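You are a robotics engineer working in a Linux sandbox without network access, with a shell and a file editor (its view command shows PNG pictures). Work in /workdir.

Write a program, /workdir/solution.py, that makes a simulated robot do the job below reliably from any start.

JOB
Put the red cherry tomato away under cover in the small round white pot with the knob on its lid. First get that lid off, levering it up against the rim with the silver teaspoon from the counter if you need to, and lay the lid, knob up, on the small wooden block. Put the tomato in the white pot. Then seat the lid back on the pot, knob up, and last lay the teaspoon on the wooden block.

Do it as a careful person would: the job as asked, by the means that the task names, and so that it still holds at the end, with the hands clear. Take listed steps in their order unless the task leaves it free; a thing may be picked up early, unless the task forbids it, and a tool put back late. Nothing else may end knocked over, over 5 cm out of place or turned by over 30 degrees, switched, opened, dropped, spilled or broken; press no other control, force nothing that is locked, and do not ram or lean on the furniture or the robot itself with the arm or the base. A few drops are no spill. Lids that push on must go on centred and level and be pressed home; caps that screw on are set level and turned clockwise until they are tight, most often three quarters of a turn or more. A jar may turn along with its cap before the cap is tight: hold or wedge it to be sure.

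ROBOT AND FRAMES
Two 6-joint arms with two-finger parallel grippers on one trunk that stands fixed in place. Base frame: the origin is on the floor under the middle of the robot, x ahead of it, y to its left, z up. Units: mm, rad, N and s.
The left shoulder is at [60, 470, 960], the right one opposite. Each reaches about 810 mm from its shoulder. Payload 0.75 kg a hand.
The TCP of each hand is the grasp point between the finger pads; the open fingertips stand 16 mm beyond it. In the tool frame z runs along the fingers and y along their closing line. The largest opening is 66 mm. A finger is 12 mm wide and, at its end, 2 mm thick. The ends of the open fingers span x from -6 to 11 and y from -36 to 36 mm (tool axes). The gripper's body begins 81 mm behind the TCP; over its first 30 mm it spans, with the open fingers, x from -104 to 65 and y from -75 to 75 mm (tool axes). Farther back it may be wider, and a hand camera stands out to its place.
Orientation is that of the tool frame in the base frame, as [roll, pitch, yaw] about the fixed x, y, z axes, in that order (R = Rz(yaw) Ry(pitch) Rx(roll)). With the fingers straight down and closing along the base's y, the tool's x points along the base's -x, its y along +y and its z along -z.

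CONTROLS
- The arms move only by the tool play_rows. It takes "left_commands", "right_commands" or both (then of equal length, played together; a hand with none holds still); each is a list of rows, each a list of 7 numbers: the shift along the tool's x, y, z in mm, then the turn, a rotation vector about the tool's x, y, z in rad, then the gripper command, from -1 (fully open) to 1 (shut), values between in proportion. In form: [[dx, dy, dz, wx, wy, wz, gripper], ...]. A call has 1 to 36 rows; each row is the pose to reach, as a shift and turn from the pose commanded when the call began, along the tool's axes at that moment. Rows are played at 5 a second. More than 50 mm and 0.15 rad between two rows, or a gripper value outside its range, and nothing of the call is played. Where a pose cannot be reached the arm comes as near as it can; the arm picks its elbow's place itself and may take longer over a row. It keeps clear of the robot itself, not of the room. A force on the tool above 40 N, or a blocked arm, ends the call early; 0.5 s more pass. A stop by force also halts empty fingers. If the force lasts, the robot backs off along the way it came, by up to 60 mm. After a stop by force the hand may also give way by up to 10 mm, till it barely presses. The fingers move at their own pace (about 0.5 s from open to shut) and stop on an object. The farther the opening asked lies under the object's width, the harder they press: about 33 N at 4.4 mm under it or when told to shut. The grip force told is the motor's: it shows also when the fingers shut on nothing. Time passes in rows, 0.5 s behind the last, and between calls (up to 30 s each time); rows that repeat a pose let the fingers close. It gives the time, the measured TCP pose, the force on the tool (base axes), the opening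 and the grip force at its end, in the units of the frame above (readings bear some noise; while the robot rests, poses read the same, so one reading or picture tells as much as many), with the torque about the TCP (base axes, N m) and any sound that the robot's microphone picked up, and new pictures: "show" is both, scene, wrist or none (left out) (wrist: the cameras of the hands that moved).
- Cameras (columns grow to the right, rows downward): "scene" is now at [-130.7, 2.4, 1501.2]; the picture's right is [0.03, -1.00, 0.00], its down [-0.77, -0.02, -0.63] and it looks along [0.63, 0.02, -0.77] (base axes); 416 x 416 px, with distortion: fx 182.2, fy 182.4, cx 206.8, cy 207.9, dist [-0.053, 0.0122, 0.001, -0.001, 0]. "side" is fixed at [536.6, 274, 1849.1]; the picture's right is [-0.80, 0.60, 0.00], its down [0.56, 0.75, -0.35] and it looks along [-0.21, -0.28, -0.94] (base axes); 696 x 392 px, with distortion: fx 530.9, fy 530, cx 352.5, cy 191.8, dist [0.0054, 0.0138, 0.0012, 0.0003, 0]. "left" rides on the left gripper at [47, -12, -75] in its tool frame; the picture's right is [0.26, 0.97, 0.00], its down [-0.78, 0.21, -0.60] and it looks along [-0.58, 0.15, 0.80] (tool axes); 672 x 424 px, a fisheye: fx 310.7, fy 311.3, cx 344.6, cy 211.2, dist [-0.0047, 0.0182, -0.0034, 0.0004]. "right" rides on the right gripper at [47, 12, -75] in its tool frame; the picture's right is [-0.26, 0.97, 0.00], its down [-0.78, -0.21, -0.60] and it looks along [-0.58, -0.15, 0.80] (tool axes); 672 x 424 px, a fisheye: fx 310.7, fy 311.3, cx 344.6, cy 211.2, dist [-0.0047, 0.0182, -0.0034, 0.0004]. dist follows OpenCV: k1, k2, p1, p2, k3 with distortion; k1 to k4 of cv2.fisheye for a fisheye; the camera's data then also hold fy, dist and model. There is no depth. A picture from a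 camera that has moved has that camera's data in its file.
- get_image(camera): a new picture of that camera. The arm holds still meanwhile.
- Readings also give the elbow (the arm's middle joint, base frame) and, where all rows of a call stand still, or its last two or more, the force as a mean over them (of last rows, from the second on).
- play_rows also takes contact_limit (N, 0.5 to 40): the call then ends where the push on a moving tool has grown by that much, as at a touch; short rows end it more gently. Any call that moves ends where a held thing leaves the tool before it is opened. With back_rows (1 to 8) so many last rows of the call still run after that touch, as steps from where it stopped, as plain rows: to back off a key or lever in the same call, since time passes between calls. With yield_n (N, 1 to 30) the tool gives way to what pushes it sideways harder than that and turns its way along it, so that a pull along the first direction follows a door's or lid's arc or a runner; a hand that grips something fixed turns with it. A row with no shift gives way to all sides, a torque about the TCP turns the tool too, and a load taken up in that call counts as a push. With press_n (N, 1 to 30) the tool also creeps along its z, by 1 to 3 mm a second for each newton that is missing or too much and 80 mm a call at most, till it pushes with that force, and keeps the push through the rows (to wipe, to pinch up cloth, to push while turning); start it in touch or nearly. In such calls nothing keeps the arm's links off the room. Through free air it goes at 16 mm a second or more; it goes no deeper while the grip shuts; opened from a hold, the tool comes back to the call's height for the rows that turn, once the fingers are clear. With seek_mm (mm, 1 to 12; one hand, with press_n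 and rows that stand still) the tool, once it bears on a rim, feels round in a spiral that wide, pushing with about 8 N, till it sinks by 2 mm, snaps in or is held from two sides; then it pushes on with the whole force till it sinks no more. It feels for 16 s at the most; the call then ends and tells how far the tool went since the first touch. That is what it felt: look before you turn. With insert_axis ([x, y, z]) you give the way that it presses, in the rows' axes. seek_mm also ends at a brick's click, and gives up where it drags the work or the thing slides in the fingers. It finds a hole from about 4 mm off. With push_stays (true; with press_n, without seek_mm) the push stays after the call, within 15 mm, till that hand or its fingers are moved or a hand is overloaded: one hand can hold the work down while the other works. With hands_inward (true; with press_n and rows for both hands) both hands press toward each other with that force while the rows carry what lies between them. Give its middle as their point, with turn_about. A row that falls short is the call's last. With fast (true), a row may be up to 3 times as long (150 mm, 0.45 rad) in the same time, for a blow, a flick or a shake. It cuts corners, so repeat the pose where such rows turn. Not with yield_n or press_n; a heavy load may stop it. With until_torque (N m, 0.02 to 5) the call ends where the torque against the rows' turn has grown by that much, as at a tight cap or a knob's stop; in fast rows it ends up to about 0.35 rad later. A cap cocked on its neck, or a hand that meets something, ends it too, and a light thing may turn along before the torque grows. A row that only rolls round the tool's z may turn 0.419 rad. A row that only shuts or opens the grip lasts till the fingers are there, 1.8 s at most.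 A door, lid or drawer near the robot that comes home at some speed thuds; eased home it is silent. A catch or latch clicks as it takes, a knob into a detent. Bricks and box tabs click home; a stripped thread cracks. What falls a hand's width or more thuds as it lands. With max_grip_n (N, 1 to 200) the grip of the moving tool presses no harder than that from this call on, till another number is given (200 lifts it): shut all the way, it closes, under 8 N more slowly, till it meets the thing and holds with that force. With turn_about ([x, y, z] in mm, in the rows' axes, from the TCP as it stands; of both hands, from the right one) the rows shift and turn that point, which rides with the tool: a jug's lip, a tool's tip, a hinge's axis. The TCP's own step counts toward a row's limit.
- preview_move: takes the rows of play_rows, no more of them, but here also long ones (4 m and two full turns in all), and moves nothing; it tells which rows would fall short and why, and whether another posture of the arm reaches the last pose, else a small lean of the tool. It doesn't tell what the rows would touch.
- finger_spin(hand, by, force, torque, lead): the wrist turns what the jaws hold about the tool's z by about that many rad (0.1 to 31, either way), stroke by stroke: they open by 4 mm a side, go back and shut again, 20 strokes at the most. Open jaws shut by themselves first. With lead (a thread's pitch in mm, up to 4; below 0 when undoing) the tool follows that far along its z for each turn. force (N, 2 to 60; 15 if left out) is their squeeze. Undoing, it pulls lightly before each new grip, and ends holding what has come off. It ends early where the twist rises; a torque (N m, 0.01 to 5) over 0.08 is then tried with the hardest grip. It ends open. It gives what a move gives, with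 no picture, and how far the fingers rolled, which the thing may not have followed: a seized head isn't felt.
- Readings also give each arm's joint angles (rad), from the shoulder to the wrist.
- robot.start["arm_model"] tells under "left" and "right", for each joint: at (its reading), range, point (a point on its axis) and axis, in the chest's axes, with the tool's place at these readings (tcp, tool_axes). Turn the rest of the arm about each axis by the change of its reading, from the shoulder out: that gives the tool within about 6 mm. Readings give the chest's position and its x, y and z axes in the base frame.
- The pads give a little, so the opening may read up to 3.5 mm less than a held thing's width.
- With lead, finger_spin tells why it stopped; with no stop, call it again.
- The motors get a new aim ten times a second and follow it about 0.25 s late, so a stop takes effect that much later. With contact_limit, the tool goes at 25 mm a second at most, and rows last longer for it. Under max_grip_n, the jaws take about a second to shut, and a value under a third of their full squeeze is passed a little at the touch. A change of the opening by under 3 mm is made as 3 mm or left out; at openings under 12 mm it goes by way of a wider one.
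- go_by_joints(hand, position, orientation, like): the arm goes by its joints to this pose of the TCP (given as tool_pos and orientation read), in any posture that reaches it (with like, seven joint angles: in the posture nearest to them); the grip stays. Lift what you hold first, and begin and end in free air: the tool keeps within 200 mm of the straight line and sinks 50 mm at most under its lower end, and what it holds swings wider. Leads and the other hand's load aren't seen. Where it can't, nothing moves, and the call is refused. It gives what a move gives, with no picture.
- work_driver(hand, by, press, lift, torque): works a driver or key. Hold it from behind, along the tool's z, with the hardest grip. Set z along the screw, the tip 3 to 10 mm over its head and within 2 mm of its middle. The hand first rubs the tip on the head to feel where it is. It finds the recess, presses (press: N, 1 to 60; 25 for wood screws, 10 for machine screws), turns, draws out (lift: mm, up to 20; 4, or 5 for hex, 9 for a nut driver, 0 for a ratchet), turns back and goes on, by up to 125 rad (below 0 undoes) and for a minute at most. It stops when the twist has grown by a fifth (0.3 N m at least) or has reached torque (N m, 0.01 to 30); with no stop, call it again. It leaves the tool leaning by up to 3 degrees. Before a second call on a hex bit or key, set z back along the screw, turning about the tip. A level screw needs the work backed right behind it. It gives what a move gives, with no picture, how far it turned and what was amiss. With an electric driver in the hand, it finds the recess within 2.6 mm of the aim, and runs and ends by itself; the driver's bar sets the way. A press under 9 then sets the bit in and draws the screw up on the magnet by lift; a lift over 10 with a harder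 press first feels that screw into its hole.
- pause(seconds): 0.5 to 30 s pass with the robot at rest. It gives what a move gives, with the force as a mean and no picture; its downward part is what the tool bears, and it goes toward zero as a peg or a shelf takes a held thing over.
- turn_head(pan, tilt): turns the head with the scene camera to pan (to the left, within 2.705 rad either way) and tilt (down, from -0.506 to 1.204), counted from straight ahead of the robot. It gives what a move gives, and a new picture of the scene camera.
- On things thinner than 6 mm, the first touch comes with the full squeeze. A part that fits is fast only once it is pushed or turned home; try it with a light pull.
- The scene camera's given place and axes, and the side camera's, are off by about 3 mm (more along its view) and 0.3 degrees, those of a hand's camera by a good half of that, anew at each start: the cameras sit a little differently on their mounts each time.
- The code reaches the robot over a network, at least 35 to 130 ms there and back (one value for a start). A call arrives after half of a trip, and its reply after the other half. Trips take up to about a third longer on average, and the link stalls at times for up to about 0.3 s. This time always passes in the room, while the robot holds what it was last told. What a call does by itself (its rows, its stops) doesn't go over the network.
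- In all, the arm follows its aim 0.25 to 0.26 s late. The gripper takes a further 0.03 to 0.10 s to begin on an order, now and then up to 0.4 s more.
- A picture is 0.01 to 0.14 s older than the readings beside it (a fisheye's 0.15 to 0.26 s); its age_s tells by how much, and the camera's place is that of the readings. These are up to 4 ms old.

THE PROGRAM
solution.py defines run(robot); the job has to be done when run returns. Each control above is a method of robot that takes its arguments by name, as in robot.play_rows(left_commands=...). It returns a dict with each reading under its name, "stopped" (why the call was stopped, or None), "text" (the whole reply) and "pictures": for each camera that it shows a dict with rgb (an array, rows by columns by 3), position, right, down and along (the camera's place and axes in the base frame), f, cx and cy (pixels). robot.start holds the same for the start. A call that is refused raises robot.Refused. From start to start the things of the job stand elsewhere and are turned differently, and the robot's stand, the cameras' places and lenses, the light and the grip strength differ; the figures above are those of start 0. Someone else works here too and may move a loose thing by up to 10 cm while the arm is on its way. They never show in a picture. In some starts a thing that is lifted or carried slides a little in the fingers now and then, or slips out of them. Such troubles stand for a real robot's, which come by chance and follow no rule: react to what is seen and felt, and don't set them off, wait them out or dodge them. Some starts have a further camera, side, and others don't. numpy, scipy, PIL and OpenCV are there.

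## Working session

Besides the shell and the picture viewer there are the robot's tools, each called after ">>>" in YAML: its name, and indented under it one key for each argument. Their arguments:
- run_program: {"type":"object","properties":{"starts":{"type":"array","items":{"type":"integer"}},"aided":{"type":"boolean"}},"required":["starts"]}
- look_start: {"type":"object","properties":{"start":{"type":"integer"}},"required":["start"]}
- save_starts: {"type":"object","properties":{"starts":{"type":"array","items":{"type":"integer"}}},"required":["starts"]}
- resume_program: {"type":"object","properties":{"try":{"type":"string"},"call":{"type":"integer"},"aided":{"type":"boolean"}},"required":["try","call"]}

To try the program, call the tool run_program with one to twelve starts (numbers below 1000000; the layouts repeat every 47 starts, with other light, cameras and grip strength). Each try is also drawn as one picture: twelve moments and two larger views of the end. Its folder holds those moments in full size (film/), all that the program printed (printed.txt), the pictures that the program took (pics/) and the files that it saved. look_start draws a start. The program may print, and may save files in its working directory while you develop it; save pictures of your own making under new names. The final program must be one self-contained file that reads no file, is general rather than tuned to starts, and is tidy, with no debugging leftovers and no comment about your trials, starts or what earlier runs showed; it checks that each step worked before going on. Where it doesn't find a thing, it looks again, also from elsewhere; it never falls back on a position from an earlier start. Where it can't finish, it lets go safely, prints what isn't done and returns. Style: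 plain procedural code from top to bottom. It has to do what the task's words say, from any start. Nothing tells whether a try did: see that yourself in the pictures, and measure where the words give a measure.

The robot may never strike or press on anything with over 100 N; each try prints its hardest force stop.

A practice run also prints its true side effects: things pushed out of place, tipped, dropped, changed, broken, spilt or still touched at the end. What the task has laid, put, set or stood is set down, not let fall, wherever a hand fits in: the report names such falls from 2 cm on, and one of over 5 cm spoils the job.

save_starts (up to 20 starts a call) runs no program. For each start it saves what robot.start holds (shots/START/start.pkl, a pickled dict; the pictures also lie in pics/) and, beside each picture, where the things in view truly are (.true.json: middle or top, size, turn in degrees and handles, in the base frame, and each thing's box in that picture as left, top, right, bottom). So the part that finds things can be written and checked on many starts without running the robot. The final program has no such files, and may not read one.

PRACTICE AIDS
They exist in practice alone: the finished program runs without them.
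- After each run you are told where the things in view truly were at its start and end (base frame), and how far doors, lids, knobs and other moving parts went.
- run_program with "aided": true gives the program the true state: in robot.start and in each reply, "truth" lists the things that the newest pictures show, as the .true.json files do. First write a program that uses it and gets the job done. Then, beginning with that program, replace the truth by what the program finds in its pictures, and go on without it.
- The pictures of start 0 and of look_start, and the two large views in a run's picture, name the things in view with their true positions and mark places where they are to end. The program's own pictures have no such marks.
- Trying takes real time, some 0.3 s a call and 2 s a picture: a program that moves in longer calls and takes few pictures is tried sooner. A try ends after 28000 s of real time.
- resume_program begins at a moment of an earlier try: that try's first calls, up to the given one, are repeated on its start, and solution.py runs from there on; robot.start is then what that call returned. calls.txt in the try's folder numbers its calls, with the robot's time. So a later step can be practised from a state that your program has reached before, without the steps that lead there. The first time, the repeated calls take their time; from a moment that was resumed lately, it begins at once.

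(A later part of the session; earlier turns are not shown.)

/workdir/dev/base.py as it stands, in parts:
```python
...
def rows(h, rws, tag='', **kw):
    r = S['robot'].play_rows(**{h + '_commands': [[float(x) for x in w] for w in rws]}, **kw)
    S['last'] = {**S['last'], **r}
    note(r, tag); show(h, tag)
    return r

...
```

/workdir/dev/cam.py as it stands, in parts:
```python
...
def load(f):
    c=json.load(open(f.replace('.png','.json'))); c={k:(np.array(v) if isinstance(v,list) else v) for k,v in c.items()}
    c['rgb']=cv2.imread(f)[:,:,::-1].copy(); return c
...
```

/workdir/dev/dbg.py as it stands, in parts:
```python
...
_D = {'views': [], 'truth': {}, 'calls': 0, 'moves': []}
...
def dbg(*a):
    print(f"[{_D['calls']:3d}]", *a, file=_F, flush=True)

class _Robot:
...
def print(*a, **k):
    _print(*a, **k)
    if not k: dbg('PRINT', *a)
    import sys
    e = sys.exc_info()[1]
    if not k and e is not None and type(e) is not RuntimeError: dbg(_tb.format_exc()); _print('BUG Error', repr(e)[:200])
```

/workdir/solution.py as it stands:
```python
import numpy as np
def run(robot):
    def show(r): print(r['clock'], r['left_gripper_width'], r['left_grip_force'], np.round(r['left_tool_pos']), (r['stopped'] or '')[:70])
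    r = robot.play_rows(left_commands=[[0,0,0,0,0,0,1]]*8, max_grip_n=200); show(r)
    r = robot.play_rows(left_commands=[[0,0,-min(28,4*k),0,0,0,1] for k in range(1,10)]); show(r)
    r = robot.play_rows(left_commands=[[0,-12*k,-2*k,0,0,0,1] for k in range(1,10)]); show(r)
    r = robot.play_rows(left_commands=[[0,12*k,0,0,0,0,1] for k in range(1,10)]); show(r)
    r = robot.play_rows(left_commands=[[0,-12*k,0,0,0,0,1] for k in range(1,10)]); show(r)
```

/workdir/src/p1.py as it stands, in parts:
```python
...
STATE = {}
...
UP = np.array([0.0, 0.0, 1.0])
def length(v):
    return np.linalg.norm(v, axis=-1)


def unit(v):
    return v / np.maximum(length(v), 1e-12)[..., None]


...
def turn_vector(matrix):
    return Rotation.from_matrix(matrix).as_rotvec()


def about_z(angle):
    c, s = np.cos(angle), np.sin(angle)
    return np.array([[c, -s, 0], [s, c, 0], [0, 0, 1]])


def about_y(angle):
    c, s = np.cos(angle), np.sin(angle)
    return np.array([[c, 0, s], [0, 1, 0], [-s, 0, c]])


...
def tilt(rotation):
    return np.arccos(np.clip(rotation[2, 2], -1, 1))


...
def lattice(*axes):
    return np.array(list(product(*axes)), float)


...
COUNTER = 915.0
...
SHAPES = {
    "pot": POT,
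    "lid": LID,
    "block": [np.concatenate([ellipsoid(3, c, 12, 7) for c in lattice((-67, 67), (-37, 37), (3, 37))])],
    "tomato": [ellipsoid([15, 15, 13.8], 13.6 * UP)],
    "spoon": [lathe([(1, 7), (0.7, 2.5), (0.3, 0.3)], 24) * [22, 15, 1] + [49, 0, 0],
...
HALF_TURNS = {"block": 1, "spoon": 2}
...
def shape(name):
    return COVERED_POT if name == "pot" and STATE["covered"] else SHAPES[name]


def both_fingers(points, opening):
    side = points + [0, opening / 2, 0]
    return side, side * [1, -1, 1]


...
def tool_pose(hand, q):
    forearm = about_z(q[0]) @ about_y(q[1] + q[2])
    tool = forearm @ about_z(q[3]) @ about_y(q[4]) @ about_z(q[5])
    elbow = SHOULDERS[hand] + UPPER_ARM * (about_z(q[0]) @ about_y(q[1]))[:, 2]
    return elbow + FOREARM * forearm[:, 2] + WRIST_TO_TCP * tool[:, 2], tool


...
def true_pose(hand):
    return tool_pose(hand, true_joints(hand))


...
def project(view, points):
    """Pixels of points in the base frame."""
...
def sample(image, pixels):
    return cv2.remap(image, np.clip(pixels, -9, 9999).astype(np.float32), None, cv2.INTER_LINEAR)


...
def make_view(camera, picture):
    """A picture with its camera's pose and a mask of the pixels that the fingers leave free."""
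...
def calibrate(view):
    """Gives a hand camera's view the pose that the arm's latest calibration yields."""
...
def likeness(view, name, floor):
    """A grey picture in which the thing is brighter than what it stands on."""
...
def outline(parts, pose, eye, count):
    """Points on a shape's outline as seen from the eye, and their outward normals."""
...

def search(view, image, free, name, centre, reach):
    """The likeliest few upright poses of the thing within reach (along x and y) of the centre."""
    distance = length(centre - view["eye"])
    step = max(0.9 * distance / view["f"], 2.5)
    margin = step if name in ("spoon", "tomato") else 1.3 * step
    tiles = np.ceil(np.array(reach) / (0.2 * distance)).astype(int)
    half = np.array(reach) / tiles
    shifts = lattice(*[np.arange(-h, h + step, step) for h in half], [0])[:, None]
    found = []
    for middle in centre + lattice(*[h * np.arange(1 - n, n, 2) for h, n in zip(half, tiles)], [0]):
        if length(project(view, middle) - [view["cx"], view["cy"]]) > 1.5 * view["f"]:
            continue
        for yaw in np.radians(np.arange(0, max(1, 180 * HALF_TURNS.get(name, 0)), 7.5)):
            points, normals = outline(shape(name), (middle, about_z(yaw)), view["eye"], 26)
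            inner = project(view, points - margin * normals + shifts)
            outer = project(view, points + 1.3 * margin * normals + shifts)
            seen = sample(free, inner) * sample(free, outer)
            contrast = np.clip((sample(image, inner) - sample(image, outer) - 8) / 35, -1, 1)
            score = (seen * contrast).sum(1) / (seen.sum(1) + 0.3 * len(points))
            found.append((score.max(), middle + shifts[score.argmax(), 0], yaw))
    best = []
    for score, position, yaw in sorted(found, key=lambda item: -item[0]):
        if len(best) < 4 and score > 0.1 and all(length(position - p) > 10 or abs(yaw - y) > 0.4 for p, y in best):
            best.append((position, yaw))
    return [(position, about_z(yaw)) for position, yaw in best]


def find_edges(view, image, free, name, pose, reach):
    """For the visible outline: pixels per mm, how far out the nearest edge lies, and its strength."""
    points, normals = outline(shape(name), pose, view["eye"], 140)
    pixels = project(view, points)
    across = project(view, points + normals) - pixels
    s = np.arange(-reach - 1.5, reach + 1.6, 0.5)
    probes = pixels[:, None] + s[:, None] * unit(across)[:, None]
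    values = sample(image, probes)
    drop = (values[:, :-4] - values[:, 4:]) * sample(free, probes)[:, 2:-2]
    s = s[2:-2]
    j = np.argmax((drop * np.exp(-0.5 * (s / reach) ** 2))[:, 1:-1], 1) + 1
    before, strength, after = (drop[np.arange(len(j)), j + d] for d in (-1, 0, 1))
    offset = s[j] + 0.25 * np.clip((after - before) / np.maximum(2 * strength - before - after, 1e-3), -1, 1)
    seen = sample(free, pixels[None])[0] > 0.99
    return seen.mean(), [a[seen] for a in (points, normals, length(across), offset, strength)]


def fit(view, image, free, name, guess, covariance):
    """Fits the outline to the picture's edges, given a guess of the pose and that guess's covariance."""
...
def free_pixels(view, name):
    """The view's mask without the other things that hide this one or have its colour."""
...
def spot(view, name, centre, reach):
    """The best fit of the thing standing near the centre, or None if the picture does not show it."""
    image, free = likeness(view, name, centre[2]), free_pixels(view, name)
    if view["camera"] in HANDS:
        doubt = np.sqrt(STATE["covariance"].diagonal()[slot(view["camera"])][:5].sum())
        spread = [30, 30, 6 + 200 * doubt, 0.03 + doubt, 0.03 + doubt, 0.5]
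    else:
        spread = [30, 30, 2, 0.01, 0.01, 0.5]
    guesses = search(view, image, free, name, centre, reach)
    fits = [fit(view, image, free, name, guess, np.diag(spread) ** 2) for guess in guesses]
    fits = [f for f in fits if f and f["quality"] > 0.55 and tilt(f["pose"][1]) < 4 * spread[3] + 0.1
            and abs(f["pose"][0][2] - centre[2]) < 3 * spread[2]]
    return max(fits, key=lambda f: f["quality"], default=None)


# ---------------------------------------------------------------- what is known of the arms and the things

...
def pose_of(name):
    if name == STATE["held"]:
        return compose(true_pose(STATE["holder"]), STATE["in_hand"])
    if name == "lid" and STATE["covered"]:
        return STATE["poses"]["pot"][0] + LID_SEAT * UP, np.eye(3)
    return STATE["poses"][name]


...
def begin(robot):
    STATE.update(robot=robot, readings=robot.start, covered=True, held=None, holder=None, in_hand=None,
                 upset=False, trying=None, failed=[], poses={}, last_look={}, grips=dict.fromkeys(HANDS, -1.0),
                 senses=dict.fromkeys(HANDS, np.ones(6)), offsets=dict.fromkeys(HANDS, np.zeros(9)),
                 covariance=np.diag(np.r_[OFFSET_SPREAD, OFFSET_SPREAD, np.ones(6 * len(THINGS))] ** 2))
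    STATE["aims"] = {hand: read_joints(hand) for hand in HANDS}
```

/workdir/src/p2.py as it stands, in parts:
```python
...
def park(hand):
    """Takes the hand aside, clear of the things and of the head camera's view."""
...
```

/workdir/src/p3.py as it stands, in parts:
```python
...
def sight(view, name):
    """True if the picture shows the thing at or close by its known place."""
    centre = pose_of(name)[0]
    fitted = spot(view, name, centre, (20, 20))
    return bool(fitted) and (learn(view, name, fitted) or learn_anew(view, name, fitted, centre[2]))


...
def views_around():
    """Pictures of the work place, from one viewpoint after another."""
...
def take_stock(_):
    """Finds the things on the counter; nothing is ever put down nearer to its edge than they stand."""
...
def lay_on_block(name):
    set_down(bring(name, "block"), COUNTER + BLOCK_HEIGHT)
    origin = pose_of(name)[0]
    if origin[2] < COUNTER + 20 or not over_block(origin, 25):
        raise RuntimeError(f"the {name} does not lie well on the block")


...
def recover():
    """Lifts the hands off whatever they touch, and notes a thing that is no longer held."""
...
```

```bash
cd /workdir; cat > dev/drop.py <<'E'


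# ======================================================== development: let the lid go once on its way
_G = {'left': 1, 'from': None}
_getattr = _Robot.__getattr__
def _getattr2(self, n):
    f = _getattr(self, n)
    if n != 'play_rows': return f
    def g(**kw):
        hand = 'left' if 'left_commands' in kw else 'right'; rows = kw[hand + '_commands']
        if STATE['held'] == 'lid' and _G['left'] and 'block' in STATE['poses'] and 'pot' in STATE['poses']:
            if _G['from'] is None:
                _G['from'] = pose_of('lid')[0]
                rng = np.random.default_rng(int(sum(self.start['left_joint angles']) * 1e4 + np.asarray(self.start['pictures']['scene']['rgb']).sum()))
                _G['at'] = rng.uniform(12, length(pose_of('pot')[0] - pose_of('block')[0]) - 25)
            base = tool_pose(hand, STATE['aims'][hand] + STATE['offsets'][hand][:6])
            for k, row in enumerate(rows):
                if length((base[0] + base[1] @ row[:3] - _G['from'])[:2]) > _G['at']:
                    _G['left'] -= 1; _G['from'] = None
                    f(**{hand + '_commands': rows[:k + 1] + [rows[k][:6] + [-0.2]] * 3})
                    r = f(**{hand + '_commands': [[0, 0, 0, 0, 0, 0, 1]] * 4})
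                    dbg('INDUCED DROP at', round(_G['at']), true_pose(hand)[0].round())
                    return {**r, 'stopped': 'induced drop'}
        return f(**kw)
    return g
_Robot.__getattr__ = _getattr2
E
cat > dev/collect.py <<'E'

def _run(robot):
    begin(robot); take_stock(None)
    try: lay_on_block('lid')
    except RuntimeError as e: pass
    recover()
    for view in views_around():
        for name in ('pot', 'block', 'spoon', 'tomato'): sight(view, name)
    park('right'); park('left')
    t = _D['truth']['sugar bowl lid']; dbg('LID', t); print('LID', np.round(np.array(t['centre']) - [0, 0, 915]), t['size'], 'from pot', round(length((t['centre'] - pose_of('pot')[0])[:2])), 'block', ((t['centre'] - pose_of('block')[0]) @ pose_of('block')[1]).round()[:2])
E
cat src/p1.py src/p2.py src/p3.py dev/dbg.py dev/drop.py dev/collect.py > solution.py; python3 - <<'E'
import pickle
D=pickle.load(open('/workdir/runs/011_start15/log.pkl','rb'))
print(D['views'][22]['truth']['sugar bowl lid']); print(D['views'][30]['truth']['sugar bowl lid'])
E
```

```text
{'name': 'sugar bowl lid', 'centre': [458.0, 183.0, 935.0], 'size': [78.0, 78.0, 36.0], 'yaw': 54.0, 'tilt': 138, 'foot_top_z': [895.0, 975.0], 'handles': [[453.0, 176.0, 925.0]]}
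{'name': 'sugar bowl lid', 'centre': [426.0, 166.0, 935.0], 'size': [78.0, 78.0, 36.0], 'yaw': 46.0, 'tilt': 138, 'foot_top_z': [890.0, 980.0], 'handles': [[418.0, 162.0, 925.0]]}
```

>>> run_program:
  starts: [94,95,96,97,98,99,100,101,102,103,104,106]
  aided: true

```text
start 94: the program ran to its end; ended at 94 s after 44 calls; force stops 0; side effects: none; picture: runs/013_start94/film.png
truly, at the start (base frame, mm): sugar bowl lid middle [490.0, 29.0, 991.0], turned -90.0 degrees; spoon rest block middle [441.0, 204.0, 935.0], turned 8.0 degrees; cherry tomato middle [532.0, -206.0, 929.0], turned 57.0 degrees; sugar bowl middle [490.0, 29.0, 947.0], turned -90.0 degrees; teaspoon middle [400.0, -41.0, 918.0], turned -90.0 degrees; canister lid middle [650.0, -180.0, 1042.0], turned -90.0 degrees; salt crock middle [650.0, -180.0, 974.0], turned -90.0 degrees
truly, at the end (base frame, mm): sugar bowl lid middle [378.0, 103.0, 933.0], turned -82.0 degrees; spoon rest block middle [441.0, 204.0, 935.0], turned 8.0 degrees; cherry tomato middle [532.0, -206.0, 929.0], turned 57.0 degrees; sugar bowl middle [490.0, 29.0, 947.0], turned -90.0 degrees; teaspoon middle [400.0, -41.0, 918.0], turned -90.0 degrees; front right burner knob middle [278.0, 520.0, 855.0], turned to 0.0 degrees (shut 0.0, open 180.0); back right burner knob middle [278.0, 620.0, 855.0], turned to 0.0 degrees (shut 0.0, open 180.0)
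truly, parts that move: front right burner knob turns from 0 (shut) to 180 (open) degrees: 0 at the start, 0 to 0 on the way, 0 at the end; back right burner knob turns from 0 (shut) to 180 (open) degrees: 0 at the start, 0 to 0 on the way, 0 at the end; wide chest top drawer slides from 0 (shut) to 418 (open) mm: 0 at the start, 0 to 0 on the way, 0 at the end
LID [378. 103.  18.] [78.0, 78.0, 36.0] from pot 136 block [-77. -90.]

start 95: the program ran to its end; ended at 94 s after 44 calls; force stops 0; side effects: none; picture: runs/013_start95/film.png
truly, at the start (base frame, mm): sugar bowl lid middle [540.0, 31.0, 991.0], turned -90.0 degrees; spoon rest block middle [544.0, 199.0, 935.0], turned 113.0 degrees; cherry tomato middle [458.0, -266.0, 929.0], turned -75.0 degrees; sugar bowl middle [540.0, 31.0, 947.0], turned -90.0 degrees; teaspoon middle [446.0, -64.0, 918.0], turned 19.0 degrees
truly, at the end (base frame, mm): sugar bowl lid middle [485.0, 79.0, 935.0], turned -164.0 degrees; spoon rest block middle [544.0, 199.0, 935.0], turned 113.0 degrees; cherry tomato middle [458.0, -266.0, 929.0], turned -75.0 degrees; sugar bowl middle [540.0, 31.0, 947.0], turned -90.0 degrees; teaspoon middle [446.0, -64.0, 918.0], turned 19.0 degrees; front right burner knob middle [328.0, 520.0, 855.0], turned to 0.0 degrees (shut 0.0, open 180.0); back right burner knob middle [328.0, 620.0, 855.0], turned to 0.0 degrees (shut 0.0, open 180.0)
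truly, parts that move: front right burner knob turns from 0 (shut) to 180 (open) degrees: 0 at the start, 0 to 0 on the way, 0 at the end; back right burner knob turns from 0 (shut) to 180 (open) degrees: 0 at the start, 0 to 0 on the way, 0 at the end; wide chest top drawer slides from 0 (shut) to 418 (open) mm: 0 at the start, 0 to 0 on the way, 0 at the end
LID [485.  79.  20.] [78.0, 78.0, 36.0] from pot 72 block [-92. 106.]

start 96: the program ran to its end; ended at 87 s after 43 calls; force stops 0; side effects: none; picture: runs/013_start96/film.png
truly, at the start (base frame, mm): sugar bowl lid middle [440.0, 38.0, 991.0], turned -90.0 degrees; spoon rest block middle [367.0, 261.0, 935.0], turned -21.0 degrees; cherry tomato middle [409.0, -138.0, 929.0], turned 37.0 degrees; sugar bowl middle [440.0, 38.0, 947.0], turned -90.0 degrees; teaspoon middle [335.0, 1.0, 918.0], turned -78.0 degrees; canister lid middle [600.0, -171.0, 1042.0], turned -90.0 degrees
truly, at the end (base frame, mm): sugar bowl lid middle [339.0, 109.0, 935.0], turned -154.0 degrees; spoon rest block middle [367.0, 261.0, 935.0], turned -21.0 degrees; cherry tomato middle [409.0, -138.0, 929.0], turned 37.0 degrees; sugar bowl middle [441.0, 38.0, 947.0], turned -90.0 degrees; teaspoon middle [335.0, 1.0, 918.0], turned -78.0 degrees; front right burner knob middle [228.0, 570.0, 855.0], turned to 0.0 degrees (shut 0.0, open 180.0); back right burner knob middle [228.0, 670.0, 855.0], turned to 0.0 degrees (shut 0.0, open 180.0); canister lid middle [600.0, -171.0, 1042.0], turned -90.0 degrees
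truly, parts that move: front right burner knob turns from 0 (shut) to 180 (open) degrees: 0 at the start, 0 to 0 on the way, 0 at the end; back right burner knob turns from 0 (shut) to 180 (open) degrees: 0 at the start, 0 to 0 on the way, 0 at the end; wide chest top drawer slides from 0 (shut) to 418 (open) mm: 0 at the start, 0 to 0 on the way, 0 at the end
LID [339. 109.  20.] [78.0, 78.0, 36.0] from pot 121 block [-32. 153.]

start 97: the program ran to its end; ended at 88 s after 44 calls; force stops 0; side effects: sugar bowl lid on the floor; sugar bowl lid was dropped, not set down; picture: runs/013_start97/film.png
truly, at the start (base frame, mm): sugar bowl lid middle [490.0, 50.0, 991.0], turned -90.0 degrees; spoon rest block middle [471.0, 252.0, 935.0], turned -100.0 degrees; cherry tomato middle [478.0, -304.0, 929.0], turned -54.0 degrees; sugar bowl middle [490.0, 50.0, 947.0], turned -90.0 degrees; teaspoon middle [428.0, -53.0, 918.0], turned -163.0 degrees; canister lid middle [650.0, -159.0, 1042.0], turned -90.0 degrees; salt crock middle [650.0, -159.0, 974.0], turned -90.0 degrees
truly, at the end (base frame, mm): sugar bowl lid middle [422.0, 321.0, 18.0], turned -54.0 degrees; spoon rest block middle [471.0, 252.0, 935.0], turned -100.0 degrees; cherry tomato middle [478.0, -304.0, 929.0], turned -54.0 degrees; sugar bowl middle [490.0, 50.0, 947.0], turned -90.0 degrees; teaspoon middle [428.0, -53.0, 918.0], turned -163.0 degrees; front right burner knob middle [278.0, 570.0, 855.0], turned to 0.0 degrees (shut 0.0, open 180.0); back right burner knob middle [278.0, 670.0, 855.0], turned to 0.0 degrees (shut 0.0, open 180.0)
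truly, parts that move: front right burner knob turns from 0 (shut) to 180 (open) degrees: 0 at the start, 0 to 0 on the way, 0 at the end; back right burner knob turns from 0 (shut) to 180 (open) degrees: 0 at the start, 0 to 0 on the way, 0 at the end; wide chest top drawer slides from 0 (shut) to 418 (open) mm: 0 at the start, 0 to 0 on the way, 0 at the end
LID [ 422.  321. -897.] [78.0, 78.0, 36.0] from pot 277 block [57. 57.]

start 98: the program ran to its end; ended at 88 s after 44 calls; force stops 0; side effects: none; picture: runs/013_start98/film.png
truly, at the start (base frame, mm): sugar bowl lid middle [490.0, 97.0, 991.0], turned -90.0 degrees; spoon rest block middle [465.0, 238.0, 935.0], turned 54.0 degrees; cherry tomato middle [401.0, -230.0, 929.0], turned -51.0 degrees; sugar bowl middle [490.0, 97.0, 947.0], turned -90.0 degrees; teaspoon middle [405.0, 44.0, 918.0], turned -95.0 degrees; canister lid middle [650.0, -113.0, 1042.0], turned -90.0 degrees; salt crock middle [650.0, -113.0, 974.0], turned -90.0 degrees
truly, at the end (base frame, mm): sugar bowl lid middle [374.0, 178.0, 935.0], turned 113.0 degrees; spoon rest block middle [465.0, 238.0, 935.0], turned 54.0 degrees; cherry tomato middle [401.0, -230.0, 929.0], turned -51.0 degrees; sugar bowl middle [490.0, 97.0, 947.0], turned -90.0 degrees; teaspoon middle [405.0, 44.0, 918.0], turned -95.0 degrees; front right burner knob middle [278.0, 620.0, 855.0], turned to 0.0 degrees (shut 0.0, open 180.0); back right burner knob middle [278.0, 720.0, 855.0], turned to 0.0 degrees (shut 0.0, open 180.0)
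truly, parts that move: front right burner knob turns from 0 (shut) to 180 (open) degrees: 0 at the start, 0 to 0 on the way, 0 at the end; back right burner knob turns from 0 (shut) to 180 (open) degrees: 0 at the start, 0 to 0 on the way, 0 at the end; wide chest top drawer slides from 0 (shut) to 418 (open) mm: 0 at the start, 0 to 0 on the way, 0 at the end
LID [374. 178.  20.] [78.0, 78.0, 36.0] from pot 145 block [-109.   42.]

start 99: the program ran to its end; ended at 86 s after 43 calls; force stops 0; side effects: none; picture: runs/013_start99/film.png
truly, at the start (base frame, mm): sugar bowl lid middle [464.0, 100.0, 991.0], turned -90.0 degrees; spoon rest block middle [411.0, 239.0, 935.0], turned -82.0 degrees; cherry tomato middle [452.0, -187.0, 929.0], turned -98.0 degrees; sugar bowl middle [464.0, 100.0, 947.0], turned -90.0 degrees; teaspoon middle [379.0, 13.0, 918.0], turned -99.0 degrees
truly, at the end (base frame, mm): sugar bowl lid middle [359.0, 176.0, 954.0], turned -64.0 degrees; spoon rest block middle [412.0, 239.0, 935.0], turned -81.0 degrees; cherry tomato middle [452.0, -187.0, 929.0], turned -98.0 degrees; sugar bowl middle [464.0, 100.0, 947.0], turned -90.0 degrees; teaspoon middle [379.0, 13.0, 918.0], turned -99.0 degrees; front right burner knob middle [278.0, 570.0, 855.0], turned to 0.0 degrees (shut 0.0, open 180.0); back right burner knob middle [278.0, 670.0, 855.0], turned to 0.0 degrees (shut 0.0, open 180.0)
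truly, parts that move: front right burner knob turns from 0 (shut) to 180 (open) degrees: 0 at the start, 0 to 0 on the way, 0 at the end; back right burner knob turns from 0 (shut) to 180 (open) degrees: 0 at the start, 0 to 0 on the way, 0 at the end; wide chest top drawer slides from 0 (shut) to 418 (open) mm: 0 at the start, 0 to 0 on the way, 0 at the end
LID [359. 176.  39.] [78.0, 78.0, 36.0] from pot 132 block [-56.  66.]

start 100: the program ran to its end; ended at 92 s after 44 calls; force stops 0; side effects: none; picture: runs/013_start100/film.png
truly, at the start (base frame, mm): sugar bowl lid middle [540.0, 75.0, 991.0], turned -90.0 degrees; spoon rest block middle [495.0, 233.0, 935.0], turned 1.0 degrees; cherry tomato middle [551.0, -139.0, 929.0], turned 4.0 degrees; sugar bowl middle [540.0, 75.0, 947.0], turned -90.0 degrees; teaspoon middle [476.0, -61.0, 918.0], turned 104.0 degrees
truly, at the end (base frame, mm): sugar bowl lid middle [461.0, 110.0, 933.0], turned -79.0 degrees; spoon rest block middle [495.0, 233.0, 935.0], turned 1.0 degrees; cherry tomato middle [551.0, -139.0, 929.0], turned 4.0 degrees; sugar bowl middle [540.0, 75.0, 947.0], turned -90.0 degrees; teaspoon middle [476.0, -61.0, 918.0], turned 104.0 degrees; front right burner knob middle [328.0, 520.0, 855.0], turned to 0.0 degrees (shut 0.0, open 180.0); back right burner knob middle [328.0, 620.0, 855.0], turned to 0.0 degrees (shut 0.0, open 180.0)
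truly, parts that move: front right burner knob turns from 0 (shut) to 180 (open) degrees: 0 at the start, 0 to 0 on the way, 0 at the end; back right burner knob turns from 0 (shut) to 180 (open) degrees: 0 at the start, 0 to 0 on the way, 0 at the end; wide chest top drawer slides from 0 (shut) to 418 (open) mm: 0 at the start, 0 to 0 on the way, 0 at the end
LID [461. 110.  18.] [78.0, 78.0, 36.0] from pot 82 block [ -33. -124.]

start 101: the program ran to its end; ended at 91 s after 44 calls; force stops 0; side effects: none; picture: runs/013_start101/film.png
truly, at the start (base frame, mm): sugar bowl lid middle [410.0, 50.0, 991.0], turned -90.0 degrees; spoon rest block middle [449.0, 221.0, 935.0], turned -72.0 degrees; cherry tomato middle [449.0, -318.0, 929.0], turned -37.0 degrees; sugar bowl middle [410.0, 50.0, 947.0], turned -90.0 degrees; teaspoon middle [367.0, -83.0, 918.0], turned 167.0 degrees; canister lid middle [570.0, -159.0, 1042.0], turned -90.0 degrees; salt crock middle [570.0, -159.0, 974.0], turned -90.0 degrees
truly, at the end (base frame, mm): sugar bowl lid middle [379.0, 115.0, 935.0], turned 175.0 degrees; spoon rest block middle [449.0, 221.0, 935.0], turned -72.0 degrees; cherry tomato middle [449.0, -318.0, 929.0], turned -37.0 degrees; sugar bowl middle [410.0, 50.0, 947.0], turned -90.0 degrees; teaspoon middle [367.0, -83.0, 918.0], turned 167.0 degrees; front right burner knob middle [228.0, 520.0, 855.0], turned to 0.0 degrees (shut 0.0, open 180.0); back right burner knob middle [228.0, 620.0, 855.0], turned to 0.0 degrees (shut 0.0, open 180.0); canister lid middle [570.0, -159.0, 1042.0], turned -90.0 degrees; salt crock middle [570.0, -159.0, 974.0], turned -90.0 degrees
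truly, parts that move: front right burner knob turns from 0 (shut) to 180 (open) degrees: 0 at the start, 0 to 0 on the way, 0 at the end; back right burner knob turns from 0 (shut) to 180 (open) degrees: 0 at the start, 0 to 0 on the way, 0 at the end; wide chest top drawer slides from 0 (shut) to 418 (open) mm: 0 at the start, 0 to 0 on the way, 0 at the end; pot filler tap turns from 0 (shut) to 60 (open) degrees: 0 at the start, 0 to 0 on the way, 0 at the end
LID [379. 115.  20.] [78.0, 78.0, 36.0] from pot 71 block [-81. 105.]

start 102: the program ran to its end; ended at 94 s after 45 calls; force stops 0; side effects: none; picture: runs/013_start102/film.png
truly, at the start (base frame, mm): sugar bowl lid middle [490.0, 93.0, 991.0], turned -90.0 degrees; spoon rest block middle [504.0, 311.0, 935.0], turned 162.0 degrees; cherry tomato middle [400.0, -131.0, 929.0], turned 114.0 degrees; sugar bowl middle [490.0, 93.0, 947.0], turned -90.0 degrees; teaspoon middle [400.0, 23.0, 918.0], turned -90.0 degrees
truly, at the end (base frame, mm): sugar bowl lid middle [458.0, 263.0, 955.0], turned -41.0 degrees; spoon rest block middle [504.0, 311.0, 935.0], turned 161.0 degrees; cherry tomato middle [400.0, -131.0, 929.0], turned 114.0 degrees; sugar bowl middle [490.0, 93.0, 947.0], turned -90.0 degrees; teaspoon middle [400.0, 23.0, 918.0], turned -90.0 degrees; front right burner knob middle [278.0, 620.0, 855.0], turned to 0.0 degrees (shut 0.0, open 180.0); back right burner knob middle [278.0, 720.0, 855.0], turned to 0.0 degrees (shut 0.0, open 180.0)
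truly, parts that move: front right burner knob turns from 0 (shut) to 180 (open) degrees: 0 at the start, 0 to 0 on the way, 0 at the end; back right burner knob turns from 0 (shut) to 180 (open) degrees: 0 at the start, 0 to 0 on the way, 0 at the end; wide chest top drawer slides from 0 (shut) to 418 (open) mm: 0 at the start, 0 to 0 on the way, 0 at the end
LID [458. 263.  40.] [78.0, 78.0, 36.0] from pot 173 block [34. 64.]

start 103: the program ran to its end; ended at 90 s after 44 calls; force stops 0; side effects: none; picture: runs/013_start103/film.png
truly, at the start (base frame, mm): sugar bowl lid middle [490.0, 74.0, 991.0], turned -90.0 degrees; spoon rest block middle [469.0, 257.0, 935.0], turned -101.0 degrees; cherry tomato middle [481.0, -192.0, 929.0], turned 168.0 degrees; sugar bowl middle [490.0, 74.0, 947.0], turned -90.0 degrees; teaspoon middle [439.0, -44.0, 918.0], turned -175.0 degrees
truly, at the end (base frame, mm): sugar bowl lid middle [443.0, 113.0, 955.0], turned -111.0 degrees; spoon rest block middle [469.0, 257.0, 935.0], turned -101.0 degrees; cherry tomato middle [481.0, -192.0, 929.0], turned 168.0 degrees; sugar bowl middle [490.0, 74.0, 947.0], turned -90.0 degrees; teaspoon middle [439.0, -44.0, 918.0], turned -175.0 degrees; front right burner knob middle [278.0, 570.0, 855.0], turned to 0.0 degrees (shut 0.0, open 180.0); back right burner knob middle [278.0, 670.0, 855.0], turned to 0.0 degrees (shut 0.0, open 180.0)
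truly, parts that move: front right burner knob turns from 0 (shut) to 180 (open) degrees: 0 at the start, 0 to 0 on the way, 0 at the end; back right burner knob turns from 0 (shut) to 180 (open) degrees: 0 at the start, 0 to 0 on the way, 0 at the end; wide chest top drawer slides from 0 (shut) to 418 (open) mm: 0 at the start, 0 to 0 on the way, 0 at the end
LID [443. 113.  40.] [78.0, 78.0, 36.0] from pot 64 block [-143.   -1.]

start 104: the program ran to its end; ended at 90 s after 44 calls; force stops 0; side effects: sugar bowl lid on the floor; sugar bowl lid was dropped, not set down; picture: runs/013_start104/film.png
truly, at the start (base frame, mm): sugar bowl lid middle [571.0, 0.0, 991.0], turned -90.0 degrees; spoon rest block middle [506.0, 187.0, 935.0], turned -162.0 degrees; cherry tomato middle [542.0, -114.0, 929.0], turned 112.0 degrees; sugar bowl middle [571.0, 0.0, 947.0], turned -90.0 degrees; teaspoon middle [481.0, -70.0, 918.0], turned -90.0 degrees
truly, at the end (base frame, mm): sugar bowl lid middle [382.0, 66.0, 20.0], turned 33.0 degrees; spoon rest block middle [506.0, 187.0, 935.0], turned -162.0 degrees; cherry tomato middle [542.0, -114.0, 929.0], turned 112.0 degrees; sugar bowl middle [571.0, 0.0, 947.0], turned -90.0 degrees; teaspoon middle [481.0, -70.0, 918.0], turned -90.0 degrees; front right burner knob middle [378.0, 470.0, 855.0], turned to 0.0 degrees (shut 0.0, open 180.0); back right burner knob middle [378.0, 570.0, 855.0], turned to 0.0 degrees (shut 0.0, open 180.0)
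truly, parts that move: front right burner knob turns from 0 (shut) to 180 (open) degrees: 0 at the start, 0 to 0 on the way, 0 at the end; back right burner knob turns from 0 (shut) to 180 (open) degrees: 0 at the start, 0 to 0 on the way, 0 at the end; wide chest top drawer slides from 0 (shut) to 418 (open) mm: 0 at the start, 0 to 0 on the way, 0 at the end
LID [ 382.   66. -895.] [78.0, 78.0, 36.0] from pot 200 block [-156.  -79.]

start 106: the program ran to its end; ended at 85 s after 43 calls; force stops 0; side effects: none; picture: runs/013_start106/film.png
truly, at the start (base frame, mm): sugar bowl lid middle [440.0, 131.0, 991.0], turned -90.0 degrees; spoon rest block middle [400.0, 272.0, 935.0], turned -108.0 degrees; cherry tomato middle [493.0, -69.0, 929.0], turned 171.0 degrees; sugar bowl middle [440.0, 131.0, 947.0], turned -90.0 degrees; teaspoon middle [380.0, -27.0, 918.0], turned -140.0 degrees; canister lid middle [600.0, -79.0, 1042.0], turned -90.0 degrees
truly, at the end (base frame, mm): sugar bowl lid middle [406.0, 251.0, 973.0], turned -80.0 degrees; spoon rest block middle [400.0, 272.0, 935.0], turned -108.0 degrees; cherry tomato middle [493.0, -69.0, 929.0], turned 171.0 degrees; sugar bowl middle [440.0, 131.0, 947.0], turned -90.0 degrees; teaspoon middle [380.0, -27.0, 918.0], turned -140.0 degrees; front right burner knob middle [228.0, 570.0, 855.0], turned to 0.0 degrees (shut 0.0, open 180.0); back right burner knob middle [228.0, 670.0, 855.0], turned to 0.0 degrees (shut 0.0, open 180.0)
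truly, parts that move: front right burner knob turns from 0 (shut) to 180 (open) degrees: 0 at the start, 0 to 0 on the way, 0 at the end; back right burner knob turns from 0 (shut) to 180 (open) degrees: 0 at the start, 0 to 0 on the way, 0 at the end; wide chest top drawer slides from 0 (shut) to 418 (open) mm: 0 at the start, 0 to 0 on the way, 0 at the end
LID [406. 251.  58.] [78.0, 78.0, 36.0] from pot 123 block [-21. -12.]
```

```bash
cd /workdir; grep -A28 "LINE_UP lid pot" runs/011_start8/dbg.txt | grep -v "spoon\|block" | head -32 | cut -c1-150; cat > /tmp/o.py <<'E'
import glob,re
for d in sorted(glob.glob('/workdir/runs/01[01]_start*')):
    t=open(d+'/dbg.txt').read(); o=d.split('/')[-1][4:].ljust(9)
    for key,goal in(('LINE_UP lid block','block'),('LINE_UP tomato pot','pot'),('LINE_UP lid pot','pot'),('LINE_UP spoon block','block')):
        if key not in t: continue
        seg=re.split('TOUCH_DOWN|fingers',t[t.rindex(key):])[0].split('VIEW')[-1]
        m=re.search(goal+r' +q([\d.]+) s([\d.]+)',seg); o+=f" {m[1]}/{m[2]}" if m else ' ---------'
    print(o)
E
python3 /tmp/o.py
```

```text
[ 51] LINE_UP lid pot
[ 52] VIEW 20 left [ 509.9  317.1 1016.5] lean 19
[ 53]   move left n4 to [ 525.7  226.4 1040.1] e [ 0.6 -0.3  1.1] dq [ -2   2  -7   6   4 -11] s [-1  1 -1 -1  1  1] F [-18.   9.  -8.]
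[ 54] VIEW 21 left [ 526.3  226.1 1041.3] lean 20
[ 54]    HOLD lid q0.97 s0.77 grip pt [2.  0.7 8.8] up [-0.346  0.005 -0.938] tilt 0.1 at [ 527.7  226.1 1000.9] err [6.7 5.1 0.9] w 18.4
[ 54]    pot    q0.82 s1.00 at [495.1  98.1 915. ] err [5.1 4.1 0.5] 
[ 55]   move left n7 to [ 493.6   98.1 1035.5] e [-0.3  0.6 -0. ] dq [0 0 0 0 3 1] s [-1 -1  1  1 -1 -1] F [ 18. -13.   4.]
[ 56] VIEW 22 left [ 493.4   98.7 1035.4] lean 20
[ 56]    HOLD lid q0.89 s0.37 grip pt [1.5 0.7 8. ] up [-0.337  0.003 -0.941] tilt 0.5 at [495.2  98.6 995.9] err [6.  4.6 0.9] w 18.4
[ 56] TOUCH_DOWN left
[ 57]   move left n5 to [ 493.6   98.2 1006.6] e [-1.  -1.4 13.2] dq [ -2 -19  -6  -3   0   2] s [-1 -1  1 -1 -1 -1] F [ 17. -15.  11.]
[ 58] VIEW 23 left [ 492.6   96.8 1019.7] lean 21
[ 58]    HOLD lid q0.84 s0.28 grip pt [1.5 0.6 8. ] up [-0.365  0.01  -0.931] tilt 0.8 at [493.9  96.1 980.2] err [6.1 4.3 0.2] w 18.4
[ 58] FEEL_AROUND left
[ 59]   move left n33 to [ 493.6   98.2 1012.6] e [ 3.9 -0.8  5.1] dq [  2  -1 -11   4  -9  -6] s [-1  1 -1  1  1 -1] F [ 1. -0.  5.]
[ 60]   move left n2 to [ 493.6   98.2 1006.6] e [ 3.3 -1.3  9.5] dq [  0  -3 -21   6   2  -5] s [-1  1  1 -1 -1  1] F [ 14. -11.  20.]
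[ 61] VIEW 24 left [ 496.8   96.8 1016.1] lean 21
[ 61]    HOLD lid q0.77 s0.20 grip pt [0.7 0.2 7.2] up [-0.27   0.061 -0.961] tilt 6.3 at [500.   92.8 977.8] err [6.2 3.6 0.7] w 18.7
[ 61] PRINT seating the lid on the pot: the lid has not gone into the pot's mouth
[ 61] RECOVER
[ 62]   move left n6 to [ 496.8   96.8 1051.1] e [-0.2  0.2 -1.3] dq [ 0 -3  9  0 -6 -1] s [-1  1 -1 -1  1  1] F [-21.  17. -12.]
[ 64] LINE_UP lid pot
[ 65] VIEW 25 left [ 496.8   96.8 1045.7] lean 21
[ 66]   move left n6 to [ 397.1   19.4 1039.6] e [ 0.4 -0.6 -0.7] dq [ 1  3 -2 -3 -1 -2] s [-1  1 -1  1  1  1] F [-14.  19.  -9.]
[ 67] VIEW 26 left [ 397.5   18.8 1038.9] lean 16
[ 67]    HOLD lid q0.98 s0.75 grip pt [1.5 0.3 7.8] up [-0.274  0.068 -0.959] tilt 0.7 at [398.2  18.6 999.5] err [5.4 4.7 1.5] w 18.7
[ 67]    pot    q1.00 s1.00 at [498.2  95.4 915.1] err [5.3 4.4 0.6] 
[ 68]   move left n7 to [ 497.2   95.5 1034.5] e [ 0.6 -0.6 -2.9] dq [  0  11 -10  -2   6  -3] s [ 1 -1  1 -1 -1  1] F [ 27. -22.   9.]
[ 69] VIEW 27 left [ 497.8   94.9 1031.6] lean 16
[ 69]    HOLD lid q0.88 s0.35 grip pt [ 1.8 -0.4  7.1] up [-0.264  0.068 -0.962] tilt 0.3 at [497.9  94.6 992.8] err [ 4.9  4.7 -0.2] w 18.7
[ 69] TOUCH_DOWN left
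[ 70]   move left n6 to [ 498.5   95.  1005.9] e [0.3 0.1 6.2] dq [  0  -3 -14   2  10   3] s [ 1 -1  1  1 -1  1] F [ 22. -18.  10.]
start10   --------- 0.94/0.54 --------- 0.88/0.34
start14   --------- 0.94/0.55 0.78/0.21 0.86/0.31
start16   --------- 0.94/0.54 --------- 0.84/0.28
start17   0.75/0.28 0.93/0.49 --------- 0.87/0.33
start3    0.85/0.36 0.94/0.53 --------- 0.88/0.43
start4    0.87/0.40 0.94/0.56 --------- 0.86/0.31
start6    --------- 0.94/0.59 --------- 0.90/0.41
start7    0.86/0.42 0.93/0.49 --------- 0.88/0.39
start11   0.77/0.25 0.92/0.52 --------- 0.85/0.32
start13   0.88/0.50 0.95/0.57 --------- 0.80/0.35
start15   --------- 0.96/0.62 ---------
start18   0.89/0.49 0.93/0.51 0.79/0.22 0.87/0.34
start19   0.90/0.49 0.95/0.60 0.87/0.32 0.81/0.32
start2    --------- 0.92/0.47 --------- 0.84/0.32
start47   0.82/0.29 0.93/0.51 --------- 0.88/0.35
start5    0.87/0.44 0.94/0.55 --------- 0.88/0.35
start53   --------- 0.93/0.49 --------- 0.87/0.33
start56   0.84/0.38 0.95/0.59 --------- 0.84/0.28
start59   0.92/0.66 0.95/0.61 0.86/0.32 0.87/0.33
start8    --------- 0.92/0.50 --------- 0.87/0.33
```

```bash
cd /workdir; cp -r src old/src_011; python3 - <<'E'
p='src/p1.py'; s=open(p).read()
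old=s[s.index('def search('):s.index('def find_edges(')]
s=s.replace(old,'''def search(view, image, free, name, centre, reach, rotations, finest):
    """The likeliest few poses of the thing, turned in one of these ways, within reach (x, y) of the centre."""
    distance = length(centre - view["eye"])
    step = max(0.9 * distance / view["f"], finest)
    margin = step if name in ("spoon", "tomato") else 1.3 * step
    tiles = np.ceil(np.array(reach) / (0.2 * distance)).astype(int)
    half = np.array(reach) / tiles
    shifts = lattice(*[np.arange(-h, h + step, step) for h in half], [0])[:, None]
    found = []
    for middle in centre + lattice(*[h * np.arange(1 - n, n, 2) for h, n in zip(half, tiles)], [0]):
        if length(project(view, middle) - [view["cx"], view["cy"]]) > 1.5 * view["f"]:
            continue
        for rotation in rotations:
            pose = resting(name, middle, rotation)
            points, normals = outline(shape(name), pose, view["eye"], 26)
            inner = project(view, points - margin * normals + shifts)
            outer = project(view, points + 1.3 * margin * normals + shifts)
            seen = sample(free, inner) * sample(free, outer)
            contrast = np.clip((sample(image, inner) - sample(image, outer) - 8) / 35, -1, 1)
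            score = (seen * contrast).sum(1) / (seen.sum(1) + 0.3 * len(points))
            found.append((score.max(), pose[0] + shifts[score.argmax(), 0], rotation))
    best = []
    for score, position, rotation in sorted(found, key=lambda item: -item[0]):
        if len(best) < 4 and score > 0.1 and all(
                length(position - p) > 10 or length(turn_vector(rotation @ r.T)) > 0.4 for p, r in best):
            best.append((position, rotation))
    return best


''')
s=s.replace('''    guesses = search(view, image, free, name, centre, reach)
''','''    yaws = np.radians(np.arange(0, max(1, 180 * HALF_TURNS.get(name, 0)), 7.5))
    guesses = search(view, image, free, name, centre, reach, [about_z(yaw) for yaw in yaws], 2.5)
''')
s=s.replace('''def both_fingers(''','''def resting(name, place, rotation):
    """The pose in which the thing, turned so, just touches the level of the place."""
    return place - (np.concatenate(SHAPES[name]) @ rotation[2]).min() * UP, rotation


def both_fingers(''')
s=s.replace('''# ---------------------------------------------------------------- what is known of the arms''','''def fit_lid(views, guess, spread):
    """Fits the lid, however it lies, to several pictures; gives how well they agree, and its pose."""
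    pose, covariance = guess, np.diag(spread) ** 2
    qualities = []
    for view in views * 2:
        fitted = fit(view, likeness(view, "lid", COUNTER), free_pixels(view, "lid"), "lid", pose,
                     covariance + np.diag([1.5] * 3 + [0.01] * 3) ** 2)
        qualities.append(min(1, 2 * fitted["share"]) * (fitted["quality"] - 0.4) if fitted else 0)
        if fitted and fitted["quality"] > 0.5:
            pose, covariance = fitted["pose"], fitted["covariance"]
    return sum(qualities[len(views):]), pose


def spot_lid(views, centre):
    """The best fit of the lid to several pictures, whichever way it has fallen near the centre."""
    rotations = [np.eye(3)] + [about_z(yaw) @ about_y(tipped) for yaw, tipped in
                               np.radians(lattice(range(0, 360, 24), (25, 50, 75, 100, 138)))]
    fits = [fit_lid(views[i:] + views[:i], guess, [20, 20, 20, 0.3, 0.3, 0.3]) for i, view in enumerate(views)
            for guess in search(view, likeness(view, "lid", COUNTER), free_pixels(view, "lid"), "lid",
                                centre, (200, 280), rotations, 5)]
    return max(fits, key=lambda fitted: fitted[0], default=(0, None))


# ---------------------------------------------------------------- what is known of the arms''')
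open(p,'w').write(s)
E
cat > dev/lidtest.py <<'E'
import sys,pickle,types,time,numpy as np,cv2
np.set_printoptions(suppress=True,precision=1)
G=types.ModuleType('g'); exec(''.join(open(f'/workdir/src/{p}.py').read() for p in ('p1','p2','p3')),G.__dict__); S=G.STATE
def load(run,ids):
    D=pickle.load(open(f'/workdir/runs/{run}/log.pkl','rb')); V=[]
    ids=[i%len(D['views']) for i in ids]
    for i in ids:
        v=D['views'][i]; S.update(v['state']); view=G.make_view(v['camera'],{**v['pic'],'rgb':cv2.imdecode(v['png'],1)}); V.append(view)
    S.update(D['views'][ids[-1]]['state']); S['poses'].pop('lid',None); S['covered']=False
    for view in V: G.calibrate(view)
    return D,V
if __name__=='__main__':
  ims=[]
  for run in sys.argv[1:]:
    D,V=load(run,range(-9,0)); t=D['views'][-1]['truth']['sugar bowl lid']; t0=time.time()
    c=(S['poses']['pot'][0]+S['poses']['block'][0])/2
    q,pose=G.spot_lid(V,c); a=G.unit(np.array(t['handles'][0])-t['centre']); e=S['poses']['pot'][0]-D['views'][-1]['truth']['sugar bowl']['centre']; e[2]=0
    print(run[4:],f"q{q:.2f} tilt {np.degrees(G.tilt(pose[1])):.0f} true {t.get('tilt',0)} err",pose[0]+18*pose[1][:,2]-t['centre']-e,f"axis err {np.degrees(np.arccos(min(1,a@pose[1][:,2]))):.0f} t {time.time()-t0:.0f}",flush=True)
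E
(python3 dev/lidtest.py 013_start{94,95,96,97,98,99} > /tmp/a.txt 2>&1 & python3 dev/lidtest.py 013_start{100,101,102,103,104,106} > /tmp/b.txt 2>&1; wait); cat /tmp/a.txt /tmp/b.txt | cut -c1-200
```

```text
start94 q2.67 tilt 1 true 0 err [0.1 0.1 1.7] axis err 1 t 37
start95 q2.13 tilt 138 true 138 err [-3.1 -0.8  1. ] axis err 2 t 35
start96 q2.48 tilt 139 true 138 err [-0.5  0.9  0.7] axis err 2 t 38
start97 q-0.19 tilt 109 true 0 err [ -41.2 -374.2  934.6] axis err 109 t 36
start98 q2.35 tilt 139 true 138 err [-1.2  0.1  1.7] axis err 1 t 36
start99 q3.69 tilt 58 true 58 err [-0.4 -1.4  1.3] axis err 1 t 40
start100 q3.61 tilt 1 true 0 err [-0.2 -0.9  0.9] axis err 1 t 38
start101 q3.77 tilt 139 true 138 err [-2.8  1.1 -0.9] axis err 2 t 40
start102 q2.39 tilt 62 true 63 err [-0.1 -0.6 -0.1] axis err 1 t 37
start103 q2.53 tilt 80 true 80 err [-0.1 -1.   0.7] axis err 2 t 36
start104 q-0.35 tilt 50 true 138 err [  -1.6 -243.2  932.1] axis err 104 t 34
start106 q3.59 tilt 1 true 0 err [ 1.  -0.6  1.6] axis err 1 t 40
```

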